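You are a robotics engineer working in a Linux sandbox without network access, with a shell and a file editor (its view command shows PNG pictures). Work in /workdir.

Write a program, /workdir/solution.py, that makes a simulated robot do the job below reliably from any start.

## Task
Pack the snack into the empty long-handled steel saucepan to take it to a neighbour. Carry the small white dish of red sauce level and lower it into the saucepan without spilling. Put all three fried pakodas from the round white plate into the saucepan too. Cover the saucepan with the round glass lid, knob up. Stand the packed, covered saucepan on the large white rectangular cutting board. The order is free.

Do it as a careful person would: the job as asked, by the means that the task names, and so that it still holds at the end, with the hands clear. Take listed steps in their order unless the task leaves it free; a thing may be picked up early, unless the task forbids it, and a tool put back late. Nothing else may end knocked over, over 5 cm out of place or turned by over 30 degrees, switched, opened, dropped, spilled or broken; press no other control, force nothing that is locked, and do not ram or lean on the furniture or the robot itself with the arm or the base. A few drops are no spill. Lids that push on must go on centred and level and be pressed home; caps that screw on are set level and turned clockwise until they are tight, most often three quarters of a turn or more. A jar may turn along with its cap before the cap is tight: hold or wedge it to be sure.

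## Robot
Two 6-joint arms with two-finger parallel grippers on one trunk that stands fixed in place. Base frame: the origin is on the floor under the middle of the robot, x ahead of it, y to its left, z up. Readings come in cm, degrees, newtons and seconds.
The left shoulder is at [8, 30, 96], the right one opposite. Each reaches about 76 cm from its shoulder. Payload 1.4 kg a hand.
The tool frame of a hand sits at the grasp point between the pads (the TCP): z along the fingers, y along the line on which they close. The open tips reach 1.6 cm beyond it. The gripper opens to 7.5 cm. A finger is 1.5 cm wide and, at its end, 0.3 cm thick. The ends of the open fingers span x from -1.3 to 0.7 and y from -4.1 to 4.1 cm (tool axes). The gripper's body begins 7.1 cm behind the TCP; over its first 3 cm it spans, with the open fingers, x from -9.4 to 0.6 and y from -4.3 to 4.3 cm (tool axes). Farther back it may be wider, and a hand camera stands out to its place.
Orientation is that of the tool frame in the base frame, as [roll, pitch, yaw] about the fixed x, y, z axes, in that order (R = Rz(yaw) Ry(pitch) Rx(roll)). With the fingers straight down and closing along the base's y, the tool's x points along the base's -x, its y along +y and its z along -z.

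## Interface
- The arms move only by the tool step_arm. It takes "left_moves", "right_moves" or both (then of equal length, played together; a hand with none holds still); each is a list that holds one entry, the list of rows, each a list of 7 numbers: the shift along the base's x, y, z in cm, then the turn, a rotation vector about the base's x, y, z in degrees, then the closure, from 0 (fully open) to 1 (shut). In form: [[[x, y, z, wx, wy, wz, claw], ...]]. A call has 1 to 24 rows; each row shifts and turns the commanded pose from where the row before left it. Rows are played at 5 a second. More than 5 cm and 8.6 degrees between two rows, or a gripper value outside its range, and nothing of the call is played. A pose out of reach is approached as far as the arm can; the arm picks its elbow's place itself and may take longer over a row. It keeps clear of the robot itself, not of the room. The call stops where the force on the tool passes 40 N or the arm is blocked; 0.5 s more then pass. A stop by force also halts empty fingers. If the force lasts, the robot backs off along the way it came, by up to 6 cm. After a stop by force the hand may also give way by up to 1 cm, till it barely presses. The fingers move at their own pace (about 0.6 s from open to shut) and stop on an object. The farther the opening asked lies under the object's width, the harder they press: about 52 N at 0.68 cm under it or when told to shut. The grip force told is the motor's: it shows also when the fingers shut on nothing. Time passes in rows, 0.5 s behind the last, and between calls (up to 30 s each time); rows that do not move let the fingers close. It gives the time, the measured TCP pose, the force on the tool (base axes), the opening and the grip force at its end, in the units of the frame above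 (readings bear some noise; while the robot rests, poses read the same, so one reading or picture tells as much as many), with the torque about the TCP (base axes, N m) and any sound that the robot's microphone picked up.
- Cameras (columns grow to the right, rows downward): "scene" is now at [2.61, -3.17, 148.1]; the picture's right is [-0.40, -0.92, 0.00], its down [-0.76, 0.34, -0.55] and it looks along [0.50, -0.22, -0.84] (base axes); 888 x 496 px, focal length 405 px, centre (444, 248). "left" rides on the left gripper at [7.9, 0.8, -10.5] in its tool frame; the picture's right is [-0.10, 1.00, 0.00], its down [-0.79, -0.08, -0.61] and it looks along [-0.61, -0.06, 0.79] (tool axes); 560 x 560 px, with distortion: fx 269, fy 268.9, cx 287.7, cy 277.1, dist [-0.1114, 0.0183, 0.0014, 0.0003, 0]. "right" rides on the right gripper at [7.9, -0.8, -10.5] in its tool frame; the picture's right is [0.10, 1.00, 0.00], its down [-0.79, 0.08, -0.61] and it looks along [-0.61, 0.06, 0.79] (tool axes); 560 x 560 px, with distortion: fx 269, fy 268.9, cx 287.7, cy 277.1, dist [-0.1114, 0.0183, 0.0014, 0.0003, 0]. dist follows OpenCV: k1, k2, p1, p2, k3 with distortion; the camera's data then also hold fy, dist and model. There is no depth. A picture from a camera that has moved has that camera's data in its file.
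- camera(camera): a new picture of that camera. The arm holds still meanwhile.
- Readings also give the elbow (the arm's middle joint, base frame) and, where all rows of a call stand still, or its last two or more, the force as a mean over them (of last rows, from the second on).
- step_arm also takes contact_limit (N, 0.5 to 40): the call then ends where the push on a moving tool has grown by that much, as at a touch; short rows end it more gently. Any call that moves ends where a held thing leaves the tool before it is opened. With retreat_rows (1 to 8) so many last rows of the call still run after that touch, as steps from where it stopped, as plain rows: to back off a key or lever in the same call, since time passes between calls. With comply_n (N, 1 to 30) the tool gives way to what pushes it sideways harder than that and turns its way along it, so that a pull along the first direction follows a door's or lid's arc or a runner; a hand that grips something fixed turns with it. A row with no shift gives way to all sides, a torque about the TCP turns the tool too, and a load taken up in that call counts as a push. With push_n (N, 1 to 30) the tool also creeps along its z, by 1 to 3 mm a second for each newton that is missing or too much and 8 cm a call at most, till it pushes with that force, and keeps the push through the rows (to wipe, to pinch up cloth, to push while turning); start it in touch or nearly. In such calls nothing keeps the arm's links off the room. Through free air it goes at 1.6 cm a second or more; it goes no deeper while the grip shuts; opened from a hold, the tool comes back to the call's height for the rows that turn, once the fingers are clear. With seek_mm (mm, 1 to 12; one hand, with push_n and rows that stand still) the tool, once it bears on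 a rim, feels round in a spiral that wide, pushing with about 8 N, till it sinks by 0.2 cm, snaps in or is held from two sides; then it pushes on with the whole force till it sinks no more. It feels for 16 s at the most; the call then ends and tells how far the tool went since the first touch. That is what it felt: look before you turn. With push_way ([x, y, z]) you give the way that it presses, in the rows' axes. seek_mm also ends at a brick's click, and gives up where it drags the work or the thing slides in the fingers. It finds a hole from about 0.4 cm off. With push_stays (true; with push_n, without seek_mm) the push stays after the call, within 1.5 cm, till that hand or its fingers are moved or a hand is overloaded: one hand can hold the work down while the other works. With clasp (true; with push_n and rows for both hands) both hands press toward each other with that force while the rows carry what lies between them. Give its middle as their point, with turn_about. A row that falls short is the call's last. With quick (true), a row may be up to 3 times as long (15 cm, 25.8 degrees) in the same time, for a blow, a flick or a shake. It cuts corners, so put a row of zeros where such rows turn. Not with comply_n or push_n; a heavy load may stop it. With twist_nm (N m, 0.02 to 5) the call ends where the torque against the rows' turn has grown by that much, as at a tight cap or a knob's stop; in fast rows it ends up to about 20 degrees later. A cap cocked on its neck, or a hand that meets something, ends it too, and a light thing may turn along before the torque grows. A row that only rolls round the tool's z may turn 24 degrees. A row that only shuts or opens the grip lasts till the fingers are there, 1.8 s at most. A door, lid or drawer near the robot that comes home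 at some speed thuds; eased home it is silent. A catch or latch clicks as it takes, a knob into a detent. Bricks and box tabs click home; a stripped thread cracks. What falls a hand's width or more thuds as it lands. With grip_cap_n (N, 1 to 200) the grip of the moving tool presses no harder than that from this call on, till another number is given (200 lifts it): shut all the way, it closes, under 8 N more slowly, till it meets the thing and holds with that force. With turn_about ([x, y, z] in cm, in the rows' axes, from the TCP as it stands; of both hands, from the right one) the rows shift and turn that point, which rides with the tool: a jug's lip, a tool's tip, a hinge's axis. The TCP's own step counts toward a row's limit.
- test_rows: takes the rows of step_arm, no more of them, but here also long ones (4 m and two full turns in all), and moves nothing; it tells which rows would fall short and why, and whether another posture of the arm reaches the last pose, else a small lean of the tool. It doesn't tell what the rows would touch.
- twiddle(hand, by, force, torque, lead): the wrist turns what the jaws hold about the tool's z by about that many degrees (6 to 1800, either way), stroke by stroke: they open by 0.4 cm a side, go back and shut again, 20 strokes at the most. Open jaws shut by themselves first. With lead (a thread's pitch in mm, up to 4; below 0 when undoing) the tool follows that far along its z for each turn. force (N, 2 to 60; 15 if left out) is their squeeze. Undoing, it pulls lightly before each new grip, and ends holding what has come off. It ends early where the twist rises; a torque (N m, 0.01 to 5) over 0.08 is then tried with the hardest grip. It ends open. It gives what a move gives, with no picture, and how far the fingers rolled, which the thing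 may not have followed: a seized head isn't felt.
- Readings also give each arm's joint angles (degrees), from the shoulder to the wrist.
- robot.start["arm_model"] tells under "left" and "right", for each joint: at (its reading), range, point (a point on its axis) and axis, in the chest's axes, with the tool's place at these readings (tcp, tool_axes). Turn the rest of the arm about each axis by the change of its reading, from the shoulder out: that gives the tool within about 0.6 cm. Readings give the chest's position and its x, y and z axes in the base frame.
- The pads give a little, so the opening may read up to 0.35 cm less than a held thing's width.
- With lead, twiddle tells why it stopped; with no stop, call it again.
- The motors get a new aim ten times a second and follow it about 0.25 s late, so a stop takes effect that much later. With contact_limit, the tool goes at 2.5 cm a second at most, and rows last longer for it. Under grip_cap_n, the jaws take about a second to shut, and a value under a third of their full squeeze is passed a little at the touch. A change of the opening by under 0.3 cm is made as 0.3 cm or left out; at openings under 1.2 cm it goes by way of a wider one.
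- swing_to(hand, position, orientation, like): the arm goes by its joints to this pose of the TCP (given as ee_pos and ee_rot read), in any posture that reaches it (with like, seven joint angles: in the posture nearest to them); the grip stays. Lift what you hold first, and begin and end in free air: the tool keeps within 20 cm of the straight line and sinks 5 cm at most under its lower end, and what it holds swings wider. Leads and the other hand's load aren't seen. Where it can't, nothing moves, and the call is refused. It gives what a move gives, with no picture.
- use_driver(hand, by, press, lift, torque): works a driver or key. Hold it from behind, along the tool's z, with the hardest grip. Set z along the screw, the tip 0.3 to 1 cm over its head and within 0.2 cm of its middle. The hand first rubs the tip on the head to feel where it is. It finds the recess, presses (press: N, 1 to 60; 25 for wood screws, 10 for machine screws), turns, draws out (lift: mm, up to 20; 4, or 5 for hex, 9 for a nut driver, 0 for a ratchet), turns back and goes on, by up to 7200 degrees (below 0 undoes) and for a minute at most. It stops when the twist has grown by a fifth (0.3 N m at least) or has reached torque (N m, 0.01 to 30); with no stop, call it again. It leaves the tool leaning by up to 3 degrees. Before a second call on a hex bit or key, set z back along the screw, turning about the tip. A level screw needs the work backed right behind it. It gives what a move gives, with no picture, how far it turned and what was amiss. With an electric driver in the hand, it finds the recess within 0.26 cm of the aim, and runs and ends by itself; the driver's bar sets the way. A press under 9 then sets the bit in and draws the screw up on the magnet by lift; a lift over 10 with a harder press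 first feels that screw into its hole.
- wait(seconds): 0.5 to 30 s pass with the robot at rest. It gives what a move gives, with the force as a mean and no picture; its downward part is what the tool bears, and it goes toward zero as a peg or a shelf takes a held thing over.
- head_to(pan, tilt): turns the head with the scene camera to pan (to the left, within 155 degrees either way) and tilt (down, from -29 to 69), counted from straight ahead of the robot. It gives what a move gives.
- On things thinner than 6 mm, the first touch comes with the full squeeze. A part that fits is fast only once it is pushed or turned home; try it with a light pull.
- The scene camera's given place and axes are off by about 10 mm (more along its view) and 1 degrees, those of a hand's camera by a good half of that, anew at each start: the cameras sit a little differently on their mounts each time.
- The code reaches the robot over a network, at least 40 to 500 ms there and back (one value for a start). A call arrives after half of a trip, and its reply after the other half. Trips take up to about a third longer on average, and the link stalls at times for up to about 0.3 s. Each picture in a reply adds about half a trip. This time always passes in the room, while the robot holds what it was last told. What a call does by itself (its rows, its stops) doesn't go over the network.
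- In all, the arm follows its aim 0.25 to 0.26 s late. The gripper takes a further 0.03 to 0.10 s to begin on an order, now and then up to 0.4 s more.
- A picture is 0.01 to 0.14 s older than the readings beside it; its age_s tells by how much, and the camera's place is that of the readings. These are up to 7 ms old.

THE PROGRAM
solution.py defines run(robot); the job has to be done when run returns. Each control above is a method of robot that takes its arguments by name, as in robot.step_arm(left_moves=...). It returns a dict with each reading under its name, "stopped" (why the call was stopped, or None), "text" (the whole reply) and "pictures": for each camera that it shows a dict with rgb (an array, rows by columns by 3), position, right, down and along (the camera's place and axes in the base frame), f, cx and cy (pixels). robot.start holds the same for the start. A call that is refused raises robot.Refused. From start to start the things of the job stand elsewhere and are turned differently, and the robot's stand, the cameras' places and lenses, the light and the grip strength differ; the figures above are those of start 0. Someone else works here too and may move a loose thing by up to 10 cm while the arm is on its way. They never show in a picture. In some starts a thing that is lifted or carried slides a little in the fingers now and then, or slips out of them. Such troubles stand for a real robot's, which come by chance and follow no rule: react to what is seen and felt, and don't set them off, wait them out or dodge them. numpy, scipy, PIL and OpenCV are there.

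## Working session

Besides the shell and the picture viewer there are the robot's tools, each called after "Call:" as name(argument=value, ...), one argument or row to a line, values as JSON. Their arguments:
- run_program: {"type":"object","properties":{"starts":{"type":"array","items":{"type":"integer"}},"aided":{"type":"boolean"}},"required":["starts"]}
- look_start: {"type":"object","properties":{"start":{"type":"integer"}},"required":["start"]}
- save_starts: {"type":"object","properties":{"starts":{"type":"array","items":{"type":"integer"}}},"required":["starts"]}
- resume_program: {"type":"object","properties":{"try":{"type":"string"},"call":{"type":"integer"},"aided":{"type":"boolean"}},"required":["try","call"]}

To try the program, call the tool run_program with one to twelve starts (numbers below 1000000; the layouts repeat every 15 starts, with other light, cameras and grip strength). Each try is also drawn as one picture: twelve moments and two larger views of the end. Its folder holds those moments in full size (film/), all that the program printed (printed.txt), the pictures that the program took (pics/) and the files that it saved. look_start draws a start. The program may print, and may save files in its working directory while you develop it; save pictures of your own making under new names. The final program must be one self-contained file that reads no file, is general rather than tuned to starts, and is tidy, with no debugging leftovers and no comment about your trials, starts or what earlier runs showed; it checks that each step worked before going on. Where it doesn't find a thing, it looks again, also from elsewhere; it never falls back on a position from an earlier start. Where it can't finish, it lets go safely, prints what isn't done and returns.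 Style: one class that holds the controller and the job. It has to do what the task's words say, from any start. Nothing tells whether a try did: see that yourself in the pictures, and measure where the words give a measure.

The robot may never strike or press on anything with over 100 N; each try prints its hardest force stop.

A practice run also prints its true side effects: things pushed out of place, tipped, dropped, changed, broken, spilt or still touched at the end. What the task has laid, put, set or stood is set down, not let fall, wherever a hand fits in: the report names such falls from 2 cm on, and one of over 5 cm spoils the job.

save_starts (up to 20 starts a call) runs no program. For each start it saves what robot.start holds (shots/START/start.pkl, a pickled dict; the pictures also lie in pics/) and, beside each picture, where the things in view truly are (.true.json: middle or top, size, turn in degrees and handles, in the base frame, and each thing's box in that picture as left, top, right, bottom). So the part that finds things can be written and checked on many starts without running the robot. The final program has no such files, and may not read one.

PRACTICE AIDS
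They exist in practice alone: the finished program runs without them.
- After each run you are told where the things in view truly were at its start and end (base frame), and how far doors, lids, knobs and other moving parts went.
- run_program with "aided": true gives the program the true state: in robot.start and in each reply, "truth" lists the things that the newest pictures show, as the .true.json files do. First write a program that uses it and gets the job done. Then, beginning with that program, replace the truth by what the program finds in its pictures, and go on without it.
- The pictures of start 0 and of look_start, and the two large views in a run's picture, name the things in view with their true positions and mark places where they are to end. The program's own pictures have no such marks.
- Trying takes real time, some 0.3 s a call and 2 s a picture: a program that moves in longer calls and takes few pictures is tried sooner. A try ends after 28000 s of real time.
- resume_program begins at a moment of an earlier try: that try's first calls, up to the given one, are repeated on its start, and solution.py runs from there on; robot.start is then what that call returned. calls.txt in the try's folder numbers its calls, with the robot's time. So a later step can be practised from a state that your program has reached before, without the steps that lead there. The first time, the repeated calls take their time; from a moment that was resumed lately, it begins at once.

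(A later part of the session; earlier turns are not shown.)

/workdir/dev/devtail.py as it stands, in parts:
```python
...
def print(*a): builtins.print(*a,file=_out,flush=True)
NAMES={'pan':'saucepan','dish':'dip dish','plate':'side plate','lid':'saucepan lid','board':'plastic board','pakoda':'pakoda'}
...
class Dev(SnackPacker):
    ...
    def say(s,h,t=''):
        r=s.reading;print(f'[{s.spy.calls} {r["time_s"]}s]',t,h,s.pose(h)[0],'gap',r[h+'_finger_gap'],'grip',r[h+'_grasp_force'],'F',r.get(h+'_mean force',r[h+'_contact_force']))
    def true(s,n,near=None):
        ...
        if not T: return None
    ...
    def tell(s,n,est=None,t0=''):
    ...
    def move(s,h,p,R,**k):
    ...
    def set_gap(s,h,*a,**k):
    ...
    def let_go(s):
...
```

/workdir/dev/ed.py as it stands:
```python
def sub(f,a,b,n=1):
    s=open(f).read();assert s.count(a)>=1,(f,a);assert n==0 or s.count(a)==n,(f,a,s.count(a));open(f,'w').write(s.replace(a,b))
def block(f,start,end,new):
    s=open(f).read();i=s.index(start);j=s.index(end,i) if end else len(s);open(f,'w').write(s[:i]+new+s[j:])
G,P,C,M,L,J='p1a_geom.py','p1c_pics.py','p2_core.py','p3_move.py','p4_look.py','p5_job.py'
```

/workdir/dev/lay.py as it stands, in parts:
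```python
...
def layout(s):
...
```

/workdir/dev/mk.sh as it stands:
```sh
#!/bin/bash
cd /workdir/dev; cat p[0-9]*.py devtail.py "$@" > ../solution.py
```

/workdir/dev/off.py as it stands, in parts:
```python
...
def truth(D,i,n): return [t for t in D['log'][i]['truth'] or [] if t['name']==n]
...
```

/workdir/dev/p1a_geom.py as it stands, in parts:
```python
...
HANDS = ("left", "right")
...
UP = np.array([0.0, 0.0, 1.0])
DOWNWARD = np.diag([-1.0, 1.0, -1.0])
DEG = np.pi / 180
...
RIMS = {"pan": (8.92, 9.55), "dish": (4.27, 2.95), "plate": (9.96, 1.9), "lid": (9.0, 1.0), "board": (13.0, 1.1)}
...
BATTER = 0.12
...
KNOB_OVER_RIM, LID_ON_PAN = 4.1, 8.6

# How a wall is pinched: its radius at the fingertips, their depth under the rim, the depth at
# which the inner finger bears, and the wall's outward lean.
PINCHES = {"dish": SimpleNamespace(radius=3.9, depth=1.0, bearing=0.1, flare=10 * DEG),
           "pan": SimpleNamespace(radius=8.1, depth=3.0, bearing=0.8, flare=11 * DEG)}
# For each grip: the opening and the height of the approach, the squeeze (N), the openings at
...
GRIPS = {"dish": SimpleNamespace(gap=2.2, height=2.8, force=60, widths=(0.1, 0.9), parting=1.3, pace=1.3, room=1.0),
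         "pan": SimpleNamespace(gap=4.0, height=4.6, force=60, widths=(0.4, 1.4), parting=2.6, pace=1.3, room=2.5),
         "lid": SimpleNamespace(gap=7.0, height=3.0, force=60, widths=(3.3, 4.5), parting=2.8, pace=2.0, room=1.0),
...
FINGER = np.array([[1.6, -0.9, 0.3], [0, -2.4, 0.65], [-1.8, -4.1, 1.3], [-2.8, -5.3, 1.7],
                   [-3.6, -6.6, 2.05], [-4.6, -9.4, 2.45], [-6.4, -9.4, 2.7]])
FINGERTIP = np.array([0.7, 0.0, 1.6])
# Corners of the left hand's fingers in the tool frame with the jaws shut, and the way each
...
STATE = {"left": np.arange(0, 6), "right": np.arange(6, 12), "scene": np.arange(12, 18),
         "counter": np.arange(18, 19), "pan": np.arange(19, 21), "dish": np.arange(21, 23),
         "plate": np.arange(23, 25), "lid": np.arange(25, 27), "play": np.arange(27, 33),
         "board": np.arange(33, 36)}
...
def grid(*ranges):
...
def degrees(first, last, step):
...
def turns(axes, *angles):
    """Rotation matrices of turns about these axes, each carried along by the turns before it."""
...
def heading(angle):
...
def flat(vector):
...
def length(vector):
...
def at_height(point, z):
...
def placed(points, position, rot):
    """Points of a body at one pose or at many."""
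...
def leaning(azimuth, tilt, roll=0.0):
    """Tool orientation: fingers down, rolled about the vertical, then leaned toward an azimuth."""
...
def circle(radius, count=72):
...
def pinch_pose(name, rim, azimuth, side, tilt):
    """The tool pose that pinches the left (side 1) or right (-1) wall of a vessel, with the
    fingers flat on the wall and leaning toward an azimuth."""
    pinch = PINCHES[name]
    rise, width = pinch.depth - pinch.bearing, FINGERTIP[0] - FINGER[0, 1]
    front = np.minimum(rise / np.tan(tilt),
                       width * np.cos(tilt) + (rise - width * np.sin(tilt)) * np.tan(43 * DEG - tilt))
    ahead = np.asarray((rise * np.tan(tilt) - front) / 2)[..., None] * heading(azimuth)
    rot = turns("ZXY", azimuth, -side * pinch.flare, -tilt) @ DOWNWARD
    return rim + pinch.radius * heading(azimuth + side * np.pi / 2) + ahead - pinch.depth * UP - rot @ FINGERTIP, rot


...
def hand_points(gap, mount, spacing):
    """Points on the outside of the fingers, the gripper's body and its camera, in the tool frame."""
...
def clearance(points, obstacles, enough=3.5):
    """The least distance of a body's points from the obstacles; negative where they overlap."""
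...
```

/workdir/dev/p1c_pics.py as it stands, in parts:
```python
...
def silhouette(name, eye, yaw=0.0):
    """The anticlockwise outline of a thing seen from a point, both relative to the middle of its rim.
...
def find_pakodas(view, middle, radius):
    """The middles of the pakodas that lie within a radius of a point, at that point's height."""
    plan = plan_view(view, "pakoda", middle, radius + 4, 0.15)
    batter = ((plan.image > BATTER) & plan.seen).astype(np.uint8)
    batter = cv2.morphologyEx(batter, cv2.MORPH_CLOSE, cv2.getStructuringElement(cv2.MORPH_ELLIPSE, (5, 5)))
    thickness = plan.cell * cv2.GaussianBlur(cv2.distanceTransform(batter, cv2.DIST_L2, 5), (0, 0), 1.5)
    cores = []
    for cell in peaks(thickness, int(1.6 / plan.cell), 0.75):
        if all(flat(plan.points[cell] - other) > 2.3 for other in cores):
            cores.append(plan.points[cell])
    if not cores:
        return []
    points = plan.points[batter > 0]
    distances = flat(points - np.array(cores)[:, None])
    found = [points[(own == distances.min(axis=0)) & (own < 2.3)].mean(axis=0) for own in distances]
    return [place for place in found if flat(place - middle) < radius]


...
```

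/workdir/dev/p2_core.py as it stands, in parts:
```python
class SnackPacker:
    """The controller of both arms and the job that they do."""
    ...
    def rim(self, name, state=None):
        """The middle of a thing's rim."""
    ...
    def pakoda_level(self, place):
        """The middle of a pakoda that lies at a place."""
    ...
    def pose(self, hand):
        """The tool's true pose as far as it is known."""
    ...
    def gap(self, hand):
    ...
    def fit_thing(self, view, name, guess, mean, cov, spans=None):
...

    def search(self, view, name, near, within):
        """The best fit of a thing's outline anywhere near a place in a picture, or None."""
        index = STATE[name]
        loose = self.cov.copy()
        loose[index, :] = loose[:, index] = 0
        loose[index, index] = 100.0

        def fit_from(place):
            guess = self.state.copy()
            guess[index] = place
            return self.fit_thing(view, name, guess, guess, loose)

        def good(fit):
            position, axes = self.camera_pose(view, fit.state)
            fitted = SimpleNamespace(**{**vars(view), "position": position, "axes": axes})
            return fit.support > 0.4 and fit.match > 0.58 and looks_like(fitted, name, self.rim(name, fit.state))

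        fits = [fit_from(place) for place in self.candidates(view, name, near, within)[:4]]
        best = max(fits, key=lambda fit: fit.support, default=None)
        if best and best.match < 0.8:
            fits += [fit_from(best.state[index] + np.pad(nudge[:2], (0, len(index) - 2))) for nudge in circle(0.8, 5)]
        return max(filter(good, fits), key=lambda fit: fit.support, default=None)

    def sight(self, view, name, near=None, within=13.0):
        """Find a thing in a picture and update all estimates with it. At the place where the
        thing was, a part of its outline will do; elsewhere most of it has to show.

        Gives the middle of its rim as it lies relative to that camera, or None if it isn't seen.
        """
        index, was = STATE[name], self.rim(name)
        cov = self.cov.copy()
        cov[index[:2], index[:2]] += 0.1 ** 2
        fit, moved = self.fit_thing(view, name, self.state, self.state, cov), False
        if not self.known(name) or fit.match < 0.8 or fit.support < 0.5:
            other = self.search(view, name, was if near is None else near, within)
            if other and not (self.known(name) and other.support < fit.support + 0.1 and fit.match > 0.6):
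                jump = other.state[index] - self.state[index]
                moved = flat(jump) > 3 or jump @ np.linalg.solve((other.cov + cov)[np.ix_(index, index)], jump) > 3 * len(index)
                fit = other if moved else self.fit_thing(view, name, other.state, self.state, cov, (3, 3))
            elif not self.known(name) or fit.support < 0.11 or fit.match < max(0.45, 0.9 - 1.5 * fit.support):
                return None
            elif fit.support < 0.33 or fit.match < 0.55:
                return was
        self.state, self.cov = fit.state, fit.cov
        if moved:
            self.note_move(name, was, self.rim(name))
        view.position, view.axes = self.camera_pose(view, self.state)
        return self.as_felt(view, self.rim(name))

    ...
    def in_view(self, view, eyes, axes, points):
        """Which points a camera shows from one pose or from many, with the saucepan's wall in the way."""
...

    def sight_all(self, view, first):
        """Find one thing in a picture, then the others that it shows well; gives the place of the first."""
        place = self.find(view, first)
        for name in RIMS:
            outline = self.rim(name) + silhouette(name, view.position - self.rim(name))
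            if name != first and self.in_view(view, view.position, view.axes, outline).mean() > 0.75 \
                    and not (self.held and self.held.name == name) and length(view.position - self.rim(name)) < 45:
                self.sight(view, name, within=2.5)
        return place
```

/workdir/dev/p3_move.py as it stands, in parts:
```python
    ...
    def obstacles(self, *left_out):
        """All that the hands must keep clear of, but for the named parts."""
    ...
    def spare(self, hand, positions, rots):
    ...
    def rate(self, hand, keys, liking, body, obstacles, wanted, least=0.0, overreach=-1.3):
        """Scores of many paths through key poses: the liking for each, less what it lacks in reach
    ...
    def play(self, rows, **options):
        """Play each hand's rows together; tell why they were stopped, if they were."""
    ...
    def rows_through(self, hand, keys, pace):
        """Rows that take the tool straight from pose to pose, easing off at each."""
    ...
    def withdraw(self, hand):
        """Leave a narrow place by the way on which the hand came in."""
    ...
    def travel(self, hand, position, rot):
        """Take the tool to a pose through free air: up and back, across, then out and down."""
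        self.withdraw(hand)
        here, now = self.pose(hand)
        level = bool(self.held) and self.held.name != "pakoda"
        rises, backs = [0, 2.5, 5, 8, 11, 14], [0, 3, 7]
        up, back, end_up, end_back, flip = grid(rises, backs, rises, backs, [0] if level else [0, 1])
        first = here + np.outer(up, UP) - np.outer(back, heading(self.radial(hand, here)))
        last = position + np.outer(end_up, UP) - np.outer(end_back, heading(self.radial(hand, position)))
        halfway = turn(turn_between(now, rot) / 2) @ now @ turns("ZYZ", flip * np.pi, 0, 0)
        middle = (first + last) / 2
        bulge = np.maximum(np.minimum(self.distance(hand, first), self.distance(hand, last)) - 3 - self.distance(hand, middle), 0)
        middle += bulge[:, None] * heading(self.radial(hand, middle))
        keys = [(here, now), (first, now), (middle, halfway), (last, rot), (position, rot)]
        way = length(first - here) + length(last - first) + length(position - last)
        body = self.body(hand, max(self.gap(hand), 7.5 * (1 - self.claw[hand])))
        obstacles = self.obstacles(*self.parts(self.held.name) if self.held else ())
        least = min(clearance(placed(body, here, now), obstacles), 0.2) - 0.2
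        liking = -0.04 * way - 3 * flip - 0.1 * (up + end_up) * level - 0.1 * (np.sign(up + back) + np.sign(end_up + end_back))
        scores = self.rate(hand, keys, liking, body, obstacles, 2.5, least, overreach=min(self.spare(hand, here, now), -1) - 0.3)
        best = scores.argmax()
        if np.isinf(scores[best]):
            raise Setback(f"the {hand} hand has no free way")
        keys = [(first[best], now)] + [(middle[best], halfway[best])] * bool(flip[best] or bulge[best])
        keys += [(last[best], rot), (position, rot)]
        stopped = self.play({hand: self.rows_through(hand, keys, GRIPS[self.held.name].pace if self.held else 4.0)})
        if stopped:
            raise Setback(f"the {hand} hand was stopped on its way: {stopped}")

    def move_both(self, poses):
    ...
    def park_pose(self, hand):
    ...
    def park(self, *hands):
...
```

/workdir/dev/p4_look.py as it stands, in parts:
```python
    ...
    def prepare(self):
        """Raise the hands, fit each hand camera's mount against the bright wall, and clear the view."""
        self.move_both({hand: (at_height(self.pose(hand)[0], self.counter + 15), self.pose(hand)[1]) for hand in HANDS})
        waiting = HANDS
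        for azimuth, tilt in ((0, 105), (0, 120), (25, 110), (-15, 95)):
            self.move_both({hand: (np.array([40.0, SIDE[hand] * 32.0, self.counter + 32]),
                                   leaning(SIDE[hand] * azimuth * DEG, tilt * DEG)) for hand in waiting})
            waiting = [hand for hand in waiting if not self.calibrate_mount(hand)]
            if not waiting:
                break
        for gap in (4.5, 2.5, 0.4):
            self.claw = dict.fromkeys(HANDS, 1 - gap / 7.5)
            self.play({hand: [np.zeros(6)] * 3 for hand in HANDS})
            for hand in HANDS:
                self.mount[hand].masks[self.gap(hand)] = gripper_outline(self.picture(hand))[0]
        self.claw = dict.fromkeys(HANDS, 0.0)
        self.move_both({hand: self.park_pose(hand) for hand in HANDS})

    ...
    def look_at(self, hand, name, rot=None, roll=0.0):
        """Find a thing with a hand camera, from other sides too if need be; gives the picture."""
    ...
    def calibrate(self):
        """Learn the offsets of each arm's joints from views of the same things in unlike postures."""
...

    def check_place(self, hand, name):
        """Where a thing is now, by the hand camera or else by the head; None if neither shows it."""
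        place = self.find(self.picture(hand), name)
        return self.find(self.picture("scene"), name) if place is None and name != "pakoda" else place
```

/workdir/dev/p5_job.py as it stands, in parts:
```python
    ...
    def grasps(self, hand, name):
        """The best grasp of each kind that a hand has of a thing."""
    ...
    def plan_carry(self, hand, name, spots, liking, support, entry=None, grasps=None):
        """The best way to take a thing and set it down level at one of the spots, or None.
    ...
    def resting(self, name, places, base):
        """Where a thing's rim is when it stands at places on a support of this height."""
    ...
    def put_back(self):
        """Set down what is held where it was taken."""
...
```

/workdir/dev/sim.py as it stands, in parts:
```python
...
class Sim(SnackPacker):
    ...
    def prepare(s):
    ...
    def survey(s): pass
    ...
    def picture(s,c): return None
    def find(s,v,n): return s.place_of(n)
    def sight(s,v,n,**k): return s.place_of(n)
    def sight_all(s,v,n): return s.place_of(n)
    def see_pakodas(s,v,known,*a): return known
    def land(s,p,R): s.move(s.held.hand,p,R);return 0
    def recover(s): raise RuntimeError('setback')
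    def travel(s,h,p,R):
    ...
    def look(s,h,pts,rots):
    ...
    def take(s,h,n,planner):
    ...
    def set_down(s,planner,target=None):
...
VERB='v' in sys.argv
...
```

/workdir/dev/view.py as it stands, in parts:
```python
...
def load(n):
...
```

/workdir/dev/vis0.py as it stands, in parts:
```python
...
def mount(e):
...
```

View /workdir/pics/v.png

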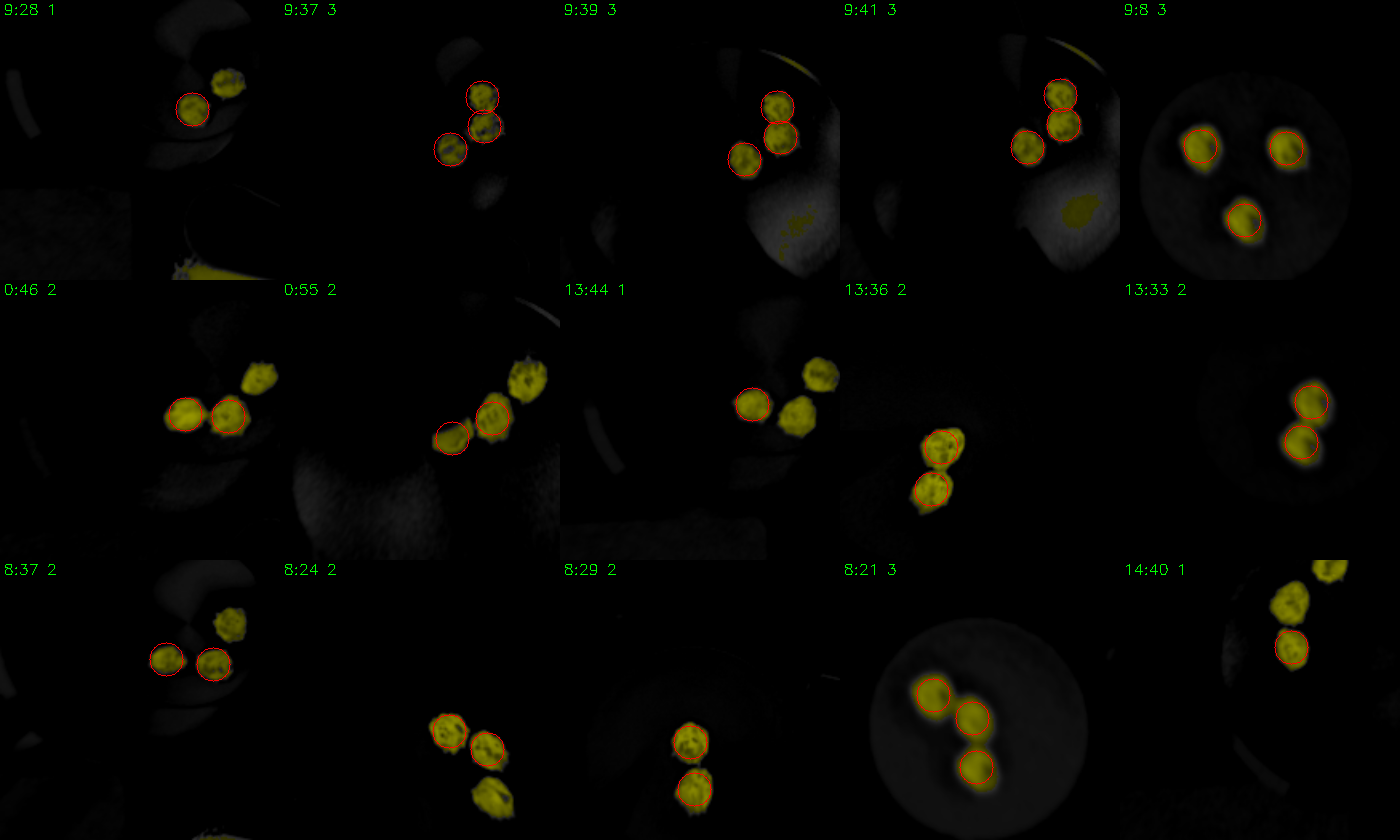

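```bash
cd /workdir/dev; python - <<'E'
from ed import *
sub(P,'''    points = plan.points[batter > 0]
    distances = flat(points - np.array(cores)[:, None])
    found = [points[(own == distances.min(axis=0)) & (own < 2.3)].mean(axis=0) for own in distances]
    return [place for place in found if flat(place - middle) < radius]
''','''    points, colours = plan.points[batter > 0], plan.image[batter > 0]
    distances = flat(points - np.array(cores)[:, None])
    blobs = (distances == distances.min(axis=0)) & (distances < 2.3)
    found = [points[blob].mean(axis=0) for blob in blobs if colours[blob].mean() > 1.5 * BATTER]
    return [place for place in found if flat(place - middle) < radius]
''')
sub(L,'''        self.move_both({hand: (at_height(self.pose(hand)[0], self.counter + 15), self.pose(hand)[1]) for hand in HANDS})
''','''        starts = {hand: self.pose(hand)[0] for hand in HANDS}
        self.move_both({hand: (at_height(start, self.counter + 16), leaning(self.radial(hand, start), 25 * DEG))
                        for hand, start in starts.items()}) 
'''.replace(') \n',')\n'))
# pinch depth
sub(G,'''# How a wall is pinched: its radius at the fingertips, their depth under the rim, the depth at
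# which the inner finger bears, and the wall's outward lean.
PINCHES = {"dish": SimpleNamespace(radius=3.9, depth=1.0, bearing=0.1, flare=10 * DEG),
           "pan": SimpleNamespace(radius=8.1, depth=3.0, bearing=0.8, flare=11 * DEG)}''','''# How a wall is pinched: its radius at the fingertips, their greatest depth under the rim, the depth
# at which the inner finger bears, and how far the rim stands out over the outer fingertip.
PINCHES = {"dish": SimpleNamespace(radius=3.9, depth=1.0, bearing=0.1, flare=0.18),
           "pan": SimpleNamespace(radius=8.1, depth=4.1, bearing=0.8, flare=0.58)}''')
sub(G,'''    rise, width = pinch.depth - pinch.bearing, FINGERTIP[0] - FINGER[0, 1]
''','''    depth = np.minimum(pinch.depth, FINGER_LENGTH * np.cos(tilt) - 1.4)
    rise, width = depth - pinch.bearing, FINGERTIP[0] - FINGER[0, 1]
''')
sub(G,'''    rot = turns("ZXY", azimuth, -side * pinch.flare, -tilt) @ DOWNWARD
    return rim + pinch.radius * heading(azimuth + side * np.pi / 2) + ahead - pinch.depth * UP - rot @ FINGERTIP, rot
''','''    rot = turns("ZXY", azimuth, -side * np.arctan(pinch.flare / depth), -tilt) @ DOWNWARD
    tip = rim + pinch.radius * heading(azimuth + side * np.pi / 2) + ahead - np.multiply.outer(depth, UP)
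    return tip - rot @ FINGERTIP, rot
''')
sub(G,'FINGERTIP = np.array([0.7, 0.0, 1.6])','FINGERTIP, FINGER_LENGTH = np.array([0.7, 0.0, 1.6]), 8.7')
sub(G,'gap=4.0, height=4.6','gap=4.0, height=5.7')
sub(M,'''        least = min(clearance(placed(body, here, now), obstacles), 0.2) - 0.2
''','''        ends = np.array([here, position]), np.array([now, rot])
        least = min(*clearance(placed(body, *ends), obstacles), 0.2) - 0.3
''')
sub(M,'overreach=min(self.spare(hand, here, now), -1) - 0.3)','overreach=min(*self.spare(hand, *ends), -1) - 0.3)')
block(C,'    def sight_all',None,'''    def sight_all(self, view, first):
        """Find one thing in a picture, then refine the estimates with the others that it shows
        well; gives the place of the first."""
        place = self.find(view, first)
        for name in set(RIMS) - {first}:
            eye = view.position - self.rim(name)
            outline = self.rim(name) + silhouette(name, eye, *self.state[STATE[name][2:]])
            if length(eye) < min(45, 2 * eye[2]) and self.in_view(view, view.position, view.axes, outline).mean() > 0.75:
                fit = self.fit_in_place(view, name)
                if fit.match > 0.8 and fit.support > 0.5:
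                    self.state, self.cov = fit.state, fit.cov
        return place
'''.replace('in set(RIMS) - {first}','in [name for name in RIMS if name != first]'))
sub(C,'''    def search(self, view''','''    def fit_in_place(self, view, name, guess=None, spans=None):
        """Fit a thing's outline, taking it to be where it was."""
        index, cov = STATE[name][:2], self.cov.copy()
        cov[index, index] += 0.1 ** 2
        return self.fit_thing(view, name, self.state if guess is None else guess, self.state, cov, spans)

    def search(self, view''')
sub(C,'''        cov = self.cov.copy()
        cov[index[:2], index[:2]] += 0.1 ** 2
        fit, moved = self.fit_thing(view, name, self.state, self.state, cov), False
''','''        fit, moved = self.fit_in_place(view, name), False
''')
sub(C,'''                moved = flat(jump) > 3 or jump @ np.linalg.solve((other.cov + cov)[np.ix_(index, index)], jump) > 3 * len(index)
                fit = other if moved else self.fit_thing(view, name, other.state, self.state, cov, (3, 3))
''','''                spread = (other.cov + self.cov)[np.ix_(index, index)]
                moved = flat(jump) > 3 or jump @ np.linalg.solve(spread, jump) > 3.5 * len(index)
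                fit = other if moved else self.fit_in_place(view, name, other.state, (3, 3))
''')
block(L,'    def check_place',None,'''    def check_place(self, hand, name):
        """Where a thing is now, by the hand camera or else by the head; None if neither shows it.
        At the lid's knob the hand camera sits too low to tell."""
        at_knob = "lid" in (name, self.held and self.held.name)
        for camera in [hand] * (not at_knob) + ["scene"] * (name != "pakoda"):
            place = self.find(self.picture(camera), name)
            if place is not None:
                return place
        return None

''')
E
cat > e10.py <<'E'
def truths(b,n='pakoda'): return copy.deepcopy(b.spy.truth.get(NAMES[n]))
def pak(b,rng,count):
    h='left';b.trials=[]
    for trial in range(count):
        try:
            if trial%3==0 or not b.loose or lost:
                mid=b.pakoda_level(b.rim('plate'));b.claw[h]=1-5.4/7.5
                view=b.look(h,mid+circle(9,16),leaning(b.radial(h,mid),30*DEG,degrees(-50,50,25)))
                b.sight(view,'plate');b.loose=b.see_pakodas(view,[],mid,8.5);lost=False
            if not b.loose: return
            k=rng.integers(len(b.loose));b.loose.insert(0,b.loose.pop(k));middle=b.loose[0]
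            kind='B' if rng.random()<0.25 else 'A';force=float(rng.choice([2.5,5]))
            radial=b.radial(h,middle);body=hand_points(5.4,b.mount[h],1.2)
            if kind=='A':
                x=rng.uniform(-0.9,0.5);z=float(rng.choice([0.5,0.1]));tilt,roll,swing=grid(degrees(4,22,6),degrees(-100,100,20),degrees(-50,50,10));inh=np.array([x,0,z]);lik=-np.abs(tilt-6*DEG)
            else:
                tilt,roll,swing=grid(degrees(37,43,3),degrees(170,190,10),degrees(-100,100,10));inh=np.array([-1.2,0,-0.3]);lik=-np.abs(tilt-43*DEG)
            rots=leaning(radial+swing,tilt,roll);pos=middle-rots@inh
            lik=lik-2*np.abs(rots[:,2,1])+0.5*rng.random(len(lik))
            sc=b.rate(h,[(pos+3.5*UP,rots),(pos,rots)],lik,body,b.obstacles('pakoda','floors','counter'),0.9)
            if np.isinf(sc.max()): print('no grasp',kind);continue
            pos,rot=pos[sc.argmax()],rots[sc.argmax()];b.claw[h]=1-5.4/7.5
            b.travel(h,pos+3.5*UP,rot);b.move(h,pos+3.5*UP,rot,within=0.45)
            rec=dict(kind=kind,force=force,inh=inh,rot=rot,p0=len(b.spy.log));place=b.check_place(h,'pakoda')
            if place is None or flat(place-middle)>1.5: lost=True;continue
            pos=pos+place-middle;b.way_out[h]=[(pos+3.5*UP,rot)]
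            rec['short']=b.move(h,pos,rot,pace=0.9,within=0.25);rec['pos']=pos;rec['place']=place;rec['at']=b.pose(h);b.picture(h);rec['t0']=truths(b)
            b.set_gap(h,0,force);rec['gap']=b.gap(h);rec['closed']=b.pose(h);b.picture(h);rec['t1']=truths(b);b.trials.append(rec)
            print('TRIAL',trial,kind,force,inh,'gap',b.gap(h))
            rec['res']='miss'
            if b.gap(h)>1.9:
                b.way_out[h]=();rec['res']='lift'
                st=b.play({h:b.rows_through(h,[(pos+2.3*UP,rot)],0.8)})
                if not st and b.gap(h)>1.9:
                    rec['res']='carry';spots=b.rim('plate')+rng.uniform(0,5.2,60)[:,None]*heading(rng.uniform(0,7,60))
                    ok=[s for s in spots if all(flat(s-o)>4.6 for o in b.loose[1:])];spot=at_height(ok[0],middle[2]) if ok else middle
                    r2=leaning(b.radial(h,spot),14*DEG,rng.uniform(-70,70)*DEG);p2=spot-r2@inh+(0.6 if kind=='A' else 1.2)*UP
                    st=b.play({h:b.rows_through(h,[(pos+6*UP,rot),(p2+6*UP+[-4,0,0],r2),(p2+2.5*UP,r2)],2.5)})
                    rec['gap2']=b.gap(h);rec['up']=b.pose(h);rec['t2']=truths(b)
                    if not st and b.gap(h)>1.9:
                        rec['res']='ok';b.play({h:b.rows_through(h,[(p2,r2)],1.0)});b.loose[0]=spot;b.way_out[h]=[(p2+3.5*UP,r2)]
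            print('RESULT',trial,kind,force,inh,rec['res']);lost=rec['res']!='ok'
            b.set_gap(h,max(b.gap(h)+0.8,4));b.withdraw(h)
        except Setback as s: print('Setback',s);lost=True
def lids(b,rng):
    h='right';b.trials=[]
    for off,wig in ((1.3,0),(0.9,0),(1.3,1),(0.6,0),(1.7,1),(0,0)):
        try:
            d=off*heading(rng.uniform(0,7))
            def planner():
                spots=b.resting('lid',b.rim('pan')+d,b.base['pan']+LID_ON_PAN)
                g=b.held.grasp if b.held else b.grasps(h,'lid')
                return b.plan_carry(h,'lid',spots,np.zeros((1,1)),('pan','handle'),spots[0]+4*UP,g)
            b.take(h,'lid',planner);plan=planner();b.travel(h,*plan.keys[0]);b.move(h,*plan.keys[1],pace=1.0)
            b.picture(h);b.tell('pan',b.rim('pan'));b.tell('lid');b.way_out[h]=plan.keys[1::-1]
            b.land(*plan.keys[2])
            if wig:
                ring=np.vstack([np.zeros(3),circle(1.3,12),circle(1.3,12)[:1],np.zeros(3)])
                rows=[np.r_[0,0,-0.5,0,0,0]]+[np.r_[s,0,0,0] for s in np.diff(ring,axis=0)]+[np.zeros(6)]
                b.play({h:rows});b.say(h,'wiggled');b.tell('lid');b.tell('pan')
            b.let_go();b.withdraw(h);print('LID',off,wig,d);b.tell('pan')
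            b.look_at(h,'lid');b.park(h);b.sight(b.picture('scene'),'lid')
        except Setback as s:
            print('Setback',s);b.put_back()
def pans(b,rng):
    h='right'
    for k in range(3):
        try:
            home=b.rim('pan').copy()
            def planner(): return b.plan_carry(h,'pan',b.resting('pan',home,0),np.zeros((1,1)),())
            b.take(h,'pan',planner);p,R=b.pose(h);print('tilt',np.arccos(-R[2,2])/DEG)
            for j in range(8):
                b.play({h:b.rows_through(h,[(p+[6,-8,4] if j%2==0 else p+[0,0,1],R)],1.3)});b.say(h,'carry')
                c,t=b.true('pan');tcp,tool=b.pose(h);print('   in hand',(c-tcp)@tool,'tilt',t['tilt'],'z',c[2],t['foot_top_z'])
            b.set_down(planner)
        except Setback as s:
            print('Setback',s);b.recover()
def main(b):
    key=tuple(b.spy.start['head pan, tilt']);x=b.spy.start['left_ee_pos'];print(key,x)
    rng=np.random.default_rng(int(abs(key[0]*1000+key[1]*10+x[0]*7777)))
    b.prepare();b.survey();b.calibrate()
    near=lambda k:abs(key[0]-k[0])+abs(key[1]-k[1])<0.7
    if near((-23.8,56.6)): pans(b,rng);b.park('right');pak(b,rng,5)
    elif near((-8.8,55.4)) or near((-14.6,42.3)) or near((-11.9,52.8)): lids(b,rng)
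    else: pak(b,rng,13)
E
./mk.sh e10.py; cat sim.py | head -60; cat off.py
```

```text
# kinematic stand-in for the robot: checks the planning on all layouts
exec(open('off.py').read())
import lay,time,traceback
START=pickle.load(open('../shots/0/start.pkl','rb'));MOUNT=V.load(10)['mount'];PIC=V.load(10)['log'][0]['pic']
class Kin:
    def __init__(s):
        s.start=START;s.r={k:v for k,v in START.items() if k!='pictures'};s.t=0;s.calls=0
    def step_arm(s,**kw):
        b=s.b;s.calls+=1
        for h in HANDS:
            if h+'_moves' not in kw: continue
            p,R=b.read_pose(h);q=b.joints(h);rows=np.array(kw[h+'_moves'][0])
            assert length(rows[:,:3]).max()<=5 and length(rows[:,3:6]).max()<=8.6
            for row in rows:
                p=p+row[:3];R=turn(row[3:6]*DEG)@R;q,miss=inverse(b.arm[h],p,R,q)
                if miss>.3: s.log.append(f'MISS{miss:.1f}')
                s.elbow=min(s.elbow,q[2]/DEG)
            p,R=forward(b.arm[h],q)[:2];J=np.zeros(7);J[JOINTS]=q/DEG;g=7.5*(1-rows[-1,6])
            s.r={**s.r,h+'_ee_pos':p,h+'_ee_rot':Rotation.from_matrix(R).as_euler('xyz',degrees=True),h+'_joint angles':J,h+'_finger_gap':g if g>0 else s.width,'stopped':None}
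        s.t+=len(rows)*.2+.9
        return s.r
    def head_to(s,**k): return s.r
class Sim(SnackPacker):
    def __init__(s,l,off=None):
        r=Kin();SnackPacker.__init__(s,r);r.b=s;r.log=[];r.elbow=180;s.mount=MOUNT
        for h in HANDS:
            v=read_picture(PIC);v.hidden=cv2.dilate(MOUNT[h].masks[max(MOUNT[h].masks)],np.ones((15,15)))>0;MOUNT[h].view=v
            if off is not None: s.state[STATE[h]]=off
        for n in ('pan','dish','plate','lid','board'): s.state[STATE[n][:2]]=l[n];s.forget(n,.3)
        s.handle=l['handle']*DEG;s.loose=[s.pakoda_level(p) for p in l['pakodas']]
    def calibrate_mount(s,h): return True
    def prepare(s):
        s.move_both({h:(at_height(s.pose(h)[0],102),s.pose(h)[1]) for h in HANDS});s.move_both({h:s.park_pose(h) for h in HANDS})
    def survey(s): pass
    def handle_in(s,v): return s.handle
    def picture(s,c): return None
    def find(s,v,n): return s.place_of(n)
    def sight(s,v,n,**k): return s.place_of(n)
    def sight_all(s,v,n): return s.place_of(n)
    def see_pakodas(s,v,known,*a): return known
    def land(s,p,R): s.move(s.held.hand,p,R);return 0
    def recover(s): raise RuntimeError('setback')
    def travel(s,h,p,R):
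        try: SnackPacker.travel(s,h,p,R)
        except Setback:
            a,A=s.pose(h);print('TRAVEL',a,np.array(posture(s.arm[h],a,A))/[1,DEG,DEG,DEG],p,np.array(posture(s.arm[h],p,R))/[1,DEG,DEG,DEG],s.spare(h,a,A),s.spare(h,p,R),length(turn_between(A,R))/DEG,traceback.extract_stack()[-2].name);raise
    def look(s,h,pts,rots):
        SnackPacker.look(s,h,pts,rots);p,R=s.pose(h);m=s.mount[h];e=p+R@m.position;d=e-pts.mean(0)
        if VERB: s.robot.log.append(f'(see {s.in_view(m.view,e,m.axes@R.T,pts).mean():.2f} el{np.degrees(np.arctan2(d[2],flat(d))):.0f} d{length(d):.0f})')
    def take(s,h,n,planner):
        s.robot.width={'dish':.3,'pan':.7,'lid':3.9,'pakoda':3.3}[n];SnackPacker.take(s,h,n,planner)
        g=s.held.grasp;R=g.rots[0];p=g.positions[0]
        if n!='pakoda': s.robot.log.append(f'\n   {n} th{np.degrees(np.arccos(-R[2,2])):.0f} sw{wrap(bearing(R[:,2])-s.radial(h,p))/DEG:.0f} sp{s.spare(h,p,R):.1f}')
    def set_down(s,planner,target=None):
        h,n=s.held.hand,s.held.name;pl=planner()
        if pl is not None:
            P=np.array([k[0] for k in pl.keys])[None];R=np.array([k[1] for k in pl.keys])[None];P,R=between(P,R,5)
            room=clearance(placed(hand_points(s.gap(h)+GRIPS[n].parting,s.mount[h],.6),P,R),s.obstacles('floors','counter',*s.parts(n))).min()
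            d=pl.spot-s.rim('pan');w=f'r{flat(d):.1f}@{wrap(bearing(d)-s.radial(h,s.rim("pan")))/DEG:.0f}' if target=='pan' else f'{pl.spot[:2].round(1)} d{s.distance("left" if target!="board" else h,pl.spot):.1f} hd{wrap(s.handle+pl.turn)/DEG:.0f}'
            s.robot.log.append(('\n   pak' if n=='pakoda' else '')+f'-> {w} room{room:.1f} sp{s.spare(h,P,R).min():.1f} sc{pl.score:.1f}')
import view as V,glob,os,sys,pickle
_src=''.join(open(f'/workdir/dev/{f}').read() for f in sorted(os.listdir('/workdir/dev')) if f[0]=='p' and f[1].isdigit() and f.endswith('.py'))
exec(_src)
np.set_printoptions(precision=2,suppress=True,linewidth=200)
class Fake:
    def camera(s,camera): return {'pictures':{camera:s.pic}}
def at(D,i):
    r=Fake();r.start=D['start'];b=SnackPacker(r);b.mount=D['mount'];e=D['log'][i]
    b.reading=e['read'];n=len(e['state']);b.state[:n]=e['state'];b.cov[:n,:n]=e['cov'];b.base.update(e['base']);r.pic=e['pic']
    for k,v in e.get('extra',{}).items(): setattr(b,k,v)
    return b,b.picture(e['cam'])
def truth(D,i,n): return [t for t in D['log'][i]['truth'] or [] if t['name']==n]
def draw(v,curves,S=1,im=None):
    im=cv2.resize(v.rgb,None,fx=S,fy=S,interpolation=cv2.INTER_CUBIC) if im is None else im
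    for c,col in zip(curves,[(0,255,0),(255,0,255),(0,255,255),(255,255,0)]*9):
        for p in c: cv2.circle(im,tuple(int(x) for x in np.clip((p+.5)*S,-999,9999)),1,col,-1)
    return im if v.camera=='scene' else np.ascontiguousarray(im[::-1,::-1])
def rect(c,s,z):
    P=np.array([[-1,-1],[1,-1],[1,1],[-1,1],[-1,-1]])*np.array(s)/2+c
    return np.vstack([np.c_[np.linspace(a,b,40)[3:-3],np.full(34,z)] for a,b in zip(P,P[1:])])
def true_pose(b,v,T,spans=(25,20,12,8,5,3,3)):
    h=v.camera;c=np.array(T['dip dish'][:2]+[89.95])
    B=rect(T['plastic board'][:2],[26,38],88.1);B[68:,2]=87.1
    shapes=[circle(9.96,144)+(T['side plate'][:2]+[88.9]),B,c+silhouette('dish',v.position-c)]
    x=np.zeros(6)
    def px(x,s): return to_pixels(v,(s-v.position-x[:3])@(v.axes@turn(x[3:]).T).T)
    for span in spans:
        obs=[]
        for s in shapes:
            p=px(x,s);n,o,cl,_=find_edges(v,p,span);obs.append((p+n*o[:,None],n,cl))
        f=least_squares(lambda x:np.r_[np.concatenate([(((px(x,s)-t)*n).sum(1))[cl] for s,(t,n,cl) in zip(shapes,obs)]),x/[1,1,1,.05,.05,.05]],x,loss='cauchy',f_scale=span/5);x=f.x
    m=b.mount[h];axes=v.axes@turn(x[3:]).T;tool=axes.T@m.axes;tcp=v.position+x[:3]-tool@m.position
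    return tcp,tool,np.median(np.abs(f.fun)),[px(x,s) for s in shapes]
```

```bash
cd /workdir/dev; sed -n 60,80p sim.py; cat lay.py | head -30; cat > sim10.py <<'E'
src=open('sim.py').read();exec(src[:src.index('    def take(s')]);VERB=0
import copy
NAMES={'pakoda':'pakoda'}
exec(open('e10.py').read())
class S2(Sim):
    def prepare(s):
        starts={h:s.pose(h)[0] for h in HANDS}
        s.move_both({h:(at_height(p,s.counter+16),leaning(s.radial(h,p),25*DEG)) for h,p in starts.items()});s.move_both({h:s.park_pose(h) for h in HANDS})
    def tell(s,*a): pass
    def say(s,*a): pass
    def true(s,n): return np.zeros(3),dict(tilt=0,foot_top_z=0)
    def see_pakodas(s,v,known,*a): return list(s.loose)
    def recover(s): print('recover')
    def take(s,h,n,p): s.robot.width={'dish':.3,'pan':.7,'lid':3.9}[n];SnackPacker.take(s,h,n,p);R=s.pose(h)[1];print('took',n,np.arccos(-R[2,2])/DEG)
for l,f in ((1,lambda b,r:pak(b,r,13)),(2,lambda b,r:pak(b,r,8)),(5,lids),(8,lids),(14,lids),(0,pans)):
    START=pickle.load(open(f'../shots/{l}/start.pkl','rb'))
    b=S2(lay.layout(l));b.spy=SimpleNamespace(truth={},log=[]);b.robot.width=3.2;b.prepare();print('==',l);f(b,np.random.default_rng(l));print(b.robot.t,b.robot.log)
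E
time python sim10.py 2>&1 | grep -v -E "in hand|TRIAL" | cut -c1-200
```

```text
            s.robot.log.append(('\n   pak' if n=='pakoda' else '')+f'-> {w} room{room:.1f} sp{s.spare(h,P,R).min():.1f} sc{pl.score:.1f}')
        SnackPacker.set_down(s,planner,target)
VERB='v' in sys.argv
LID={1:[44.5,-49.5]}
if __name__=='__main__':
  for k in eval(sys.argv[1]):
    l=lay.layout(k);b=Sim(l);t=time.time()
    try: b.do_job()
    except RuntimeError: pass
    except Exception: traceback.print_exc()
    print(k,f'd{flat(l["pan"]-[8,30]):.1f} hd{l["handle"]} T{b.robot.t:.0f} calls{b.robot.calls} elbow{b.robot.elbow:.0f} cpu{time.time()-t:.0f}',*b.robot.log)
import json,glob,numpy as np
def layout(s):
    T={}
    for f in glob.glob(f'/workdir/shots/{s}/pics/*.true.json'):
        d=json.load(open(f))
        for t in (d if isinstance(d,list) else d['things']):
            if t['name']=='pakoda':
                L=T.setdefault('pakodas',[])
                if not any(np.allclose(t['centre'],c) for c in L): L.append(t['centre'])
            else: T[t['name']]=t
    p=T['saucepan'];y=np.radians(p['yaw'])
    return dict(pan=np.array(p['centre'][:2])-8.3*np.array([np.cos(y),np.sin(y)]),handle=p['yaw'],dish=np.array(T['dip dish']['centre'][:2]),plate=np.array(T['side plate']['centre'][:2]),lid=np.array(T['saucepan lid']['centre'][:2]) if 'saucepan lid' in T else None,board=np.array(T['board']['top'][:2]),byaw=T['board']['yaw'],pakodas=np.array(T['pakodas']))
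if __name__=='__main__':
    np.set_printoptions(precision=1,suppress=True)
    for s in range(15):
        l=layout(s);print(s,*[f'{k} {v}' for k,v in l.items() if k!='pakodas'])
== 1
RESULT 0 A 5.0 [-0.7  0.   0.1] ok
RESULT 1 A 2.5 [0.37 0.   0.1 ] ok
no grasp B
RESULT 3 A 2.5 [-0.22  0.    0.1 ] ok
RESULT 4 A 2.5 [0.1 0.  0.1] ok
no grasp B
RESULT 6 A 5.0 [-0.24  0.    0.5 ] ok
no grasp B
no grasp B
RESULT 9 A 2.5 [-0.01  0.    0.1 ] ok
RESULT 10 A 5.0 [0.37 0.   0.5 ] ok
RESULT 11 A 2.5 [-0.82  0.    0.1 ] ok
RESULT 12 A 2.5 [-0.39  0.    0.5 ] ok
205.8999999999999 []
== 2
RESULT 0 A 2.5 [0.24 0.   0.5 ] ok
Setback the left hand can't reach [56.0, 24.0, 96.0]
RESULT 2 A 2.5 [-0.7  0.   0.5] ok
Setback the left hand can't reach [56.0, 30.0, 96.0]
RESULT 4 A 5.0 [0.36 0.   0.5 ] ok
no grasp B
RESULT 6 A 2.5 [-0.58  0.    0.5 ] ok
Setback the left hand can't reach [60.0, 23.0, 92.0]
144.39999999999998 []
== 5
took lid 61.003830071285044
LID 1.3 0 [ 1.04 -0.78  0.  ]
took lid 64.00439499824299
LID 0.9 0 [ 0.73 -0.53  0.  ]
took lid 64.00449526780565
LID 1.3 1 [-1.16 -0.58  0.  ]
took lid 64.00629036392398
LID 0.6 0 [-0.25  0.55  0.  ]
took lid 64.00472198785077
LID 1.7 1 [1.58 0.63 0.  ]
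took lid 64.00383333269612
LID 0 0 [-0.  0.  0.]
193.69999999999996 []
== 8
took lid 61.00267203520664
LID 1.3 0 [-0.86  0.98  0.  ]
took lid 64.0049807799524
LID 0.9 0 [0.73 0.53 0.  ]
took lid 64.00413901406725
LID 1.3 1 [-0.8   1.03  0.  ]
took lid 64.00490699004413
LID 0.6 0 [ 0.43 -0.41  0.  ]
took lid 64.00465082822993
LID 1.7 1 [ 1.67 -0.33  0.  ]
took lid 64.00396239241931
LID 0 0 [-0.  0.  0.]
194.09999999999994 []
== 14
took lid 61.00375986218815
LID 1.3 0 [ 1.16 -0.58  0.  ]
took lid 64.00408824223656
LID 0.9 0 [-0.74  0.52  0.  ]
took lid 64.00411910742848
LID 1.3 1 [ 0.27 -1.27  0.  ]
took lid 64.00412040497801
LID 0.6 0 [ 0.58 -0.16  0.  ]
took lid 64.00409637276731
LID 1.7 1 [-0.38 -1.66  0.  ]
took lid 64.00414291393695
LID 0 0 [-0. -0.  0.]
190.79999999999995 []
== 0
took pan 50.479097111897616
tilt 50.479097111897616
took pan 50.47909973310009
tilt 50.47909973310009
took pan 50.479102359841576
tilt 50.479102359841576
141.29999999999993 []
real	0m30.975s
user	0m29.157s
sys	0m1.517s
```

```bash
cd /workdir/dev; python - <<'E'
from ed import *
sub('e10.py',"kind='B' if rng.random()<0.25 else 'A'","kind='A'")
sub('e10.py',"rng.choice([0.5,0.1])","rng.choice([0.7,0.25])")
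sub('e10.py',"r2=leaning(b.radial(h,spot),14*DEG,","r2=leaning(b.radial(h,spot),22*DEG,")
sub('e10.py',"(p2+6*UP+[-4,0,0],r2)","(p2+5*UP+[-6,0,0],r2)")
sub('e10.py',"[(pos+6*UP,rot),","[(pos+4*UP+[-2,0,0],rot),")
sub('e10.py',"except Setback as s: print('Setback',s);lost=True","except Setback as s: print('Setback',s);lost=True;b.set_gap(h,5.4)")
sub('e10.py',"else: pak(b,rng,13)","else: pak(b,rng,15)")
sub('e10.py',"b.park('right');pak(b,rng,5)","b.park('right');pak(b,rng,6)")
E
./mk.sh e10.py; sed -i 's/(5,lids),(8,lids),(14,lids),(0,pans)/(13,lambda b,r:pak(b,r,8))/' sim10.py; python sim10.py 2>&1 | grep -v -E "in hand|TRIAL" | cut -c1-200 | grep -v " ok"
```

```text
== 1
292.1 []
== 2
192.39999999999992 []
== 13
174.0999999999999 []
```

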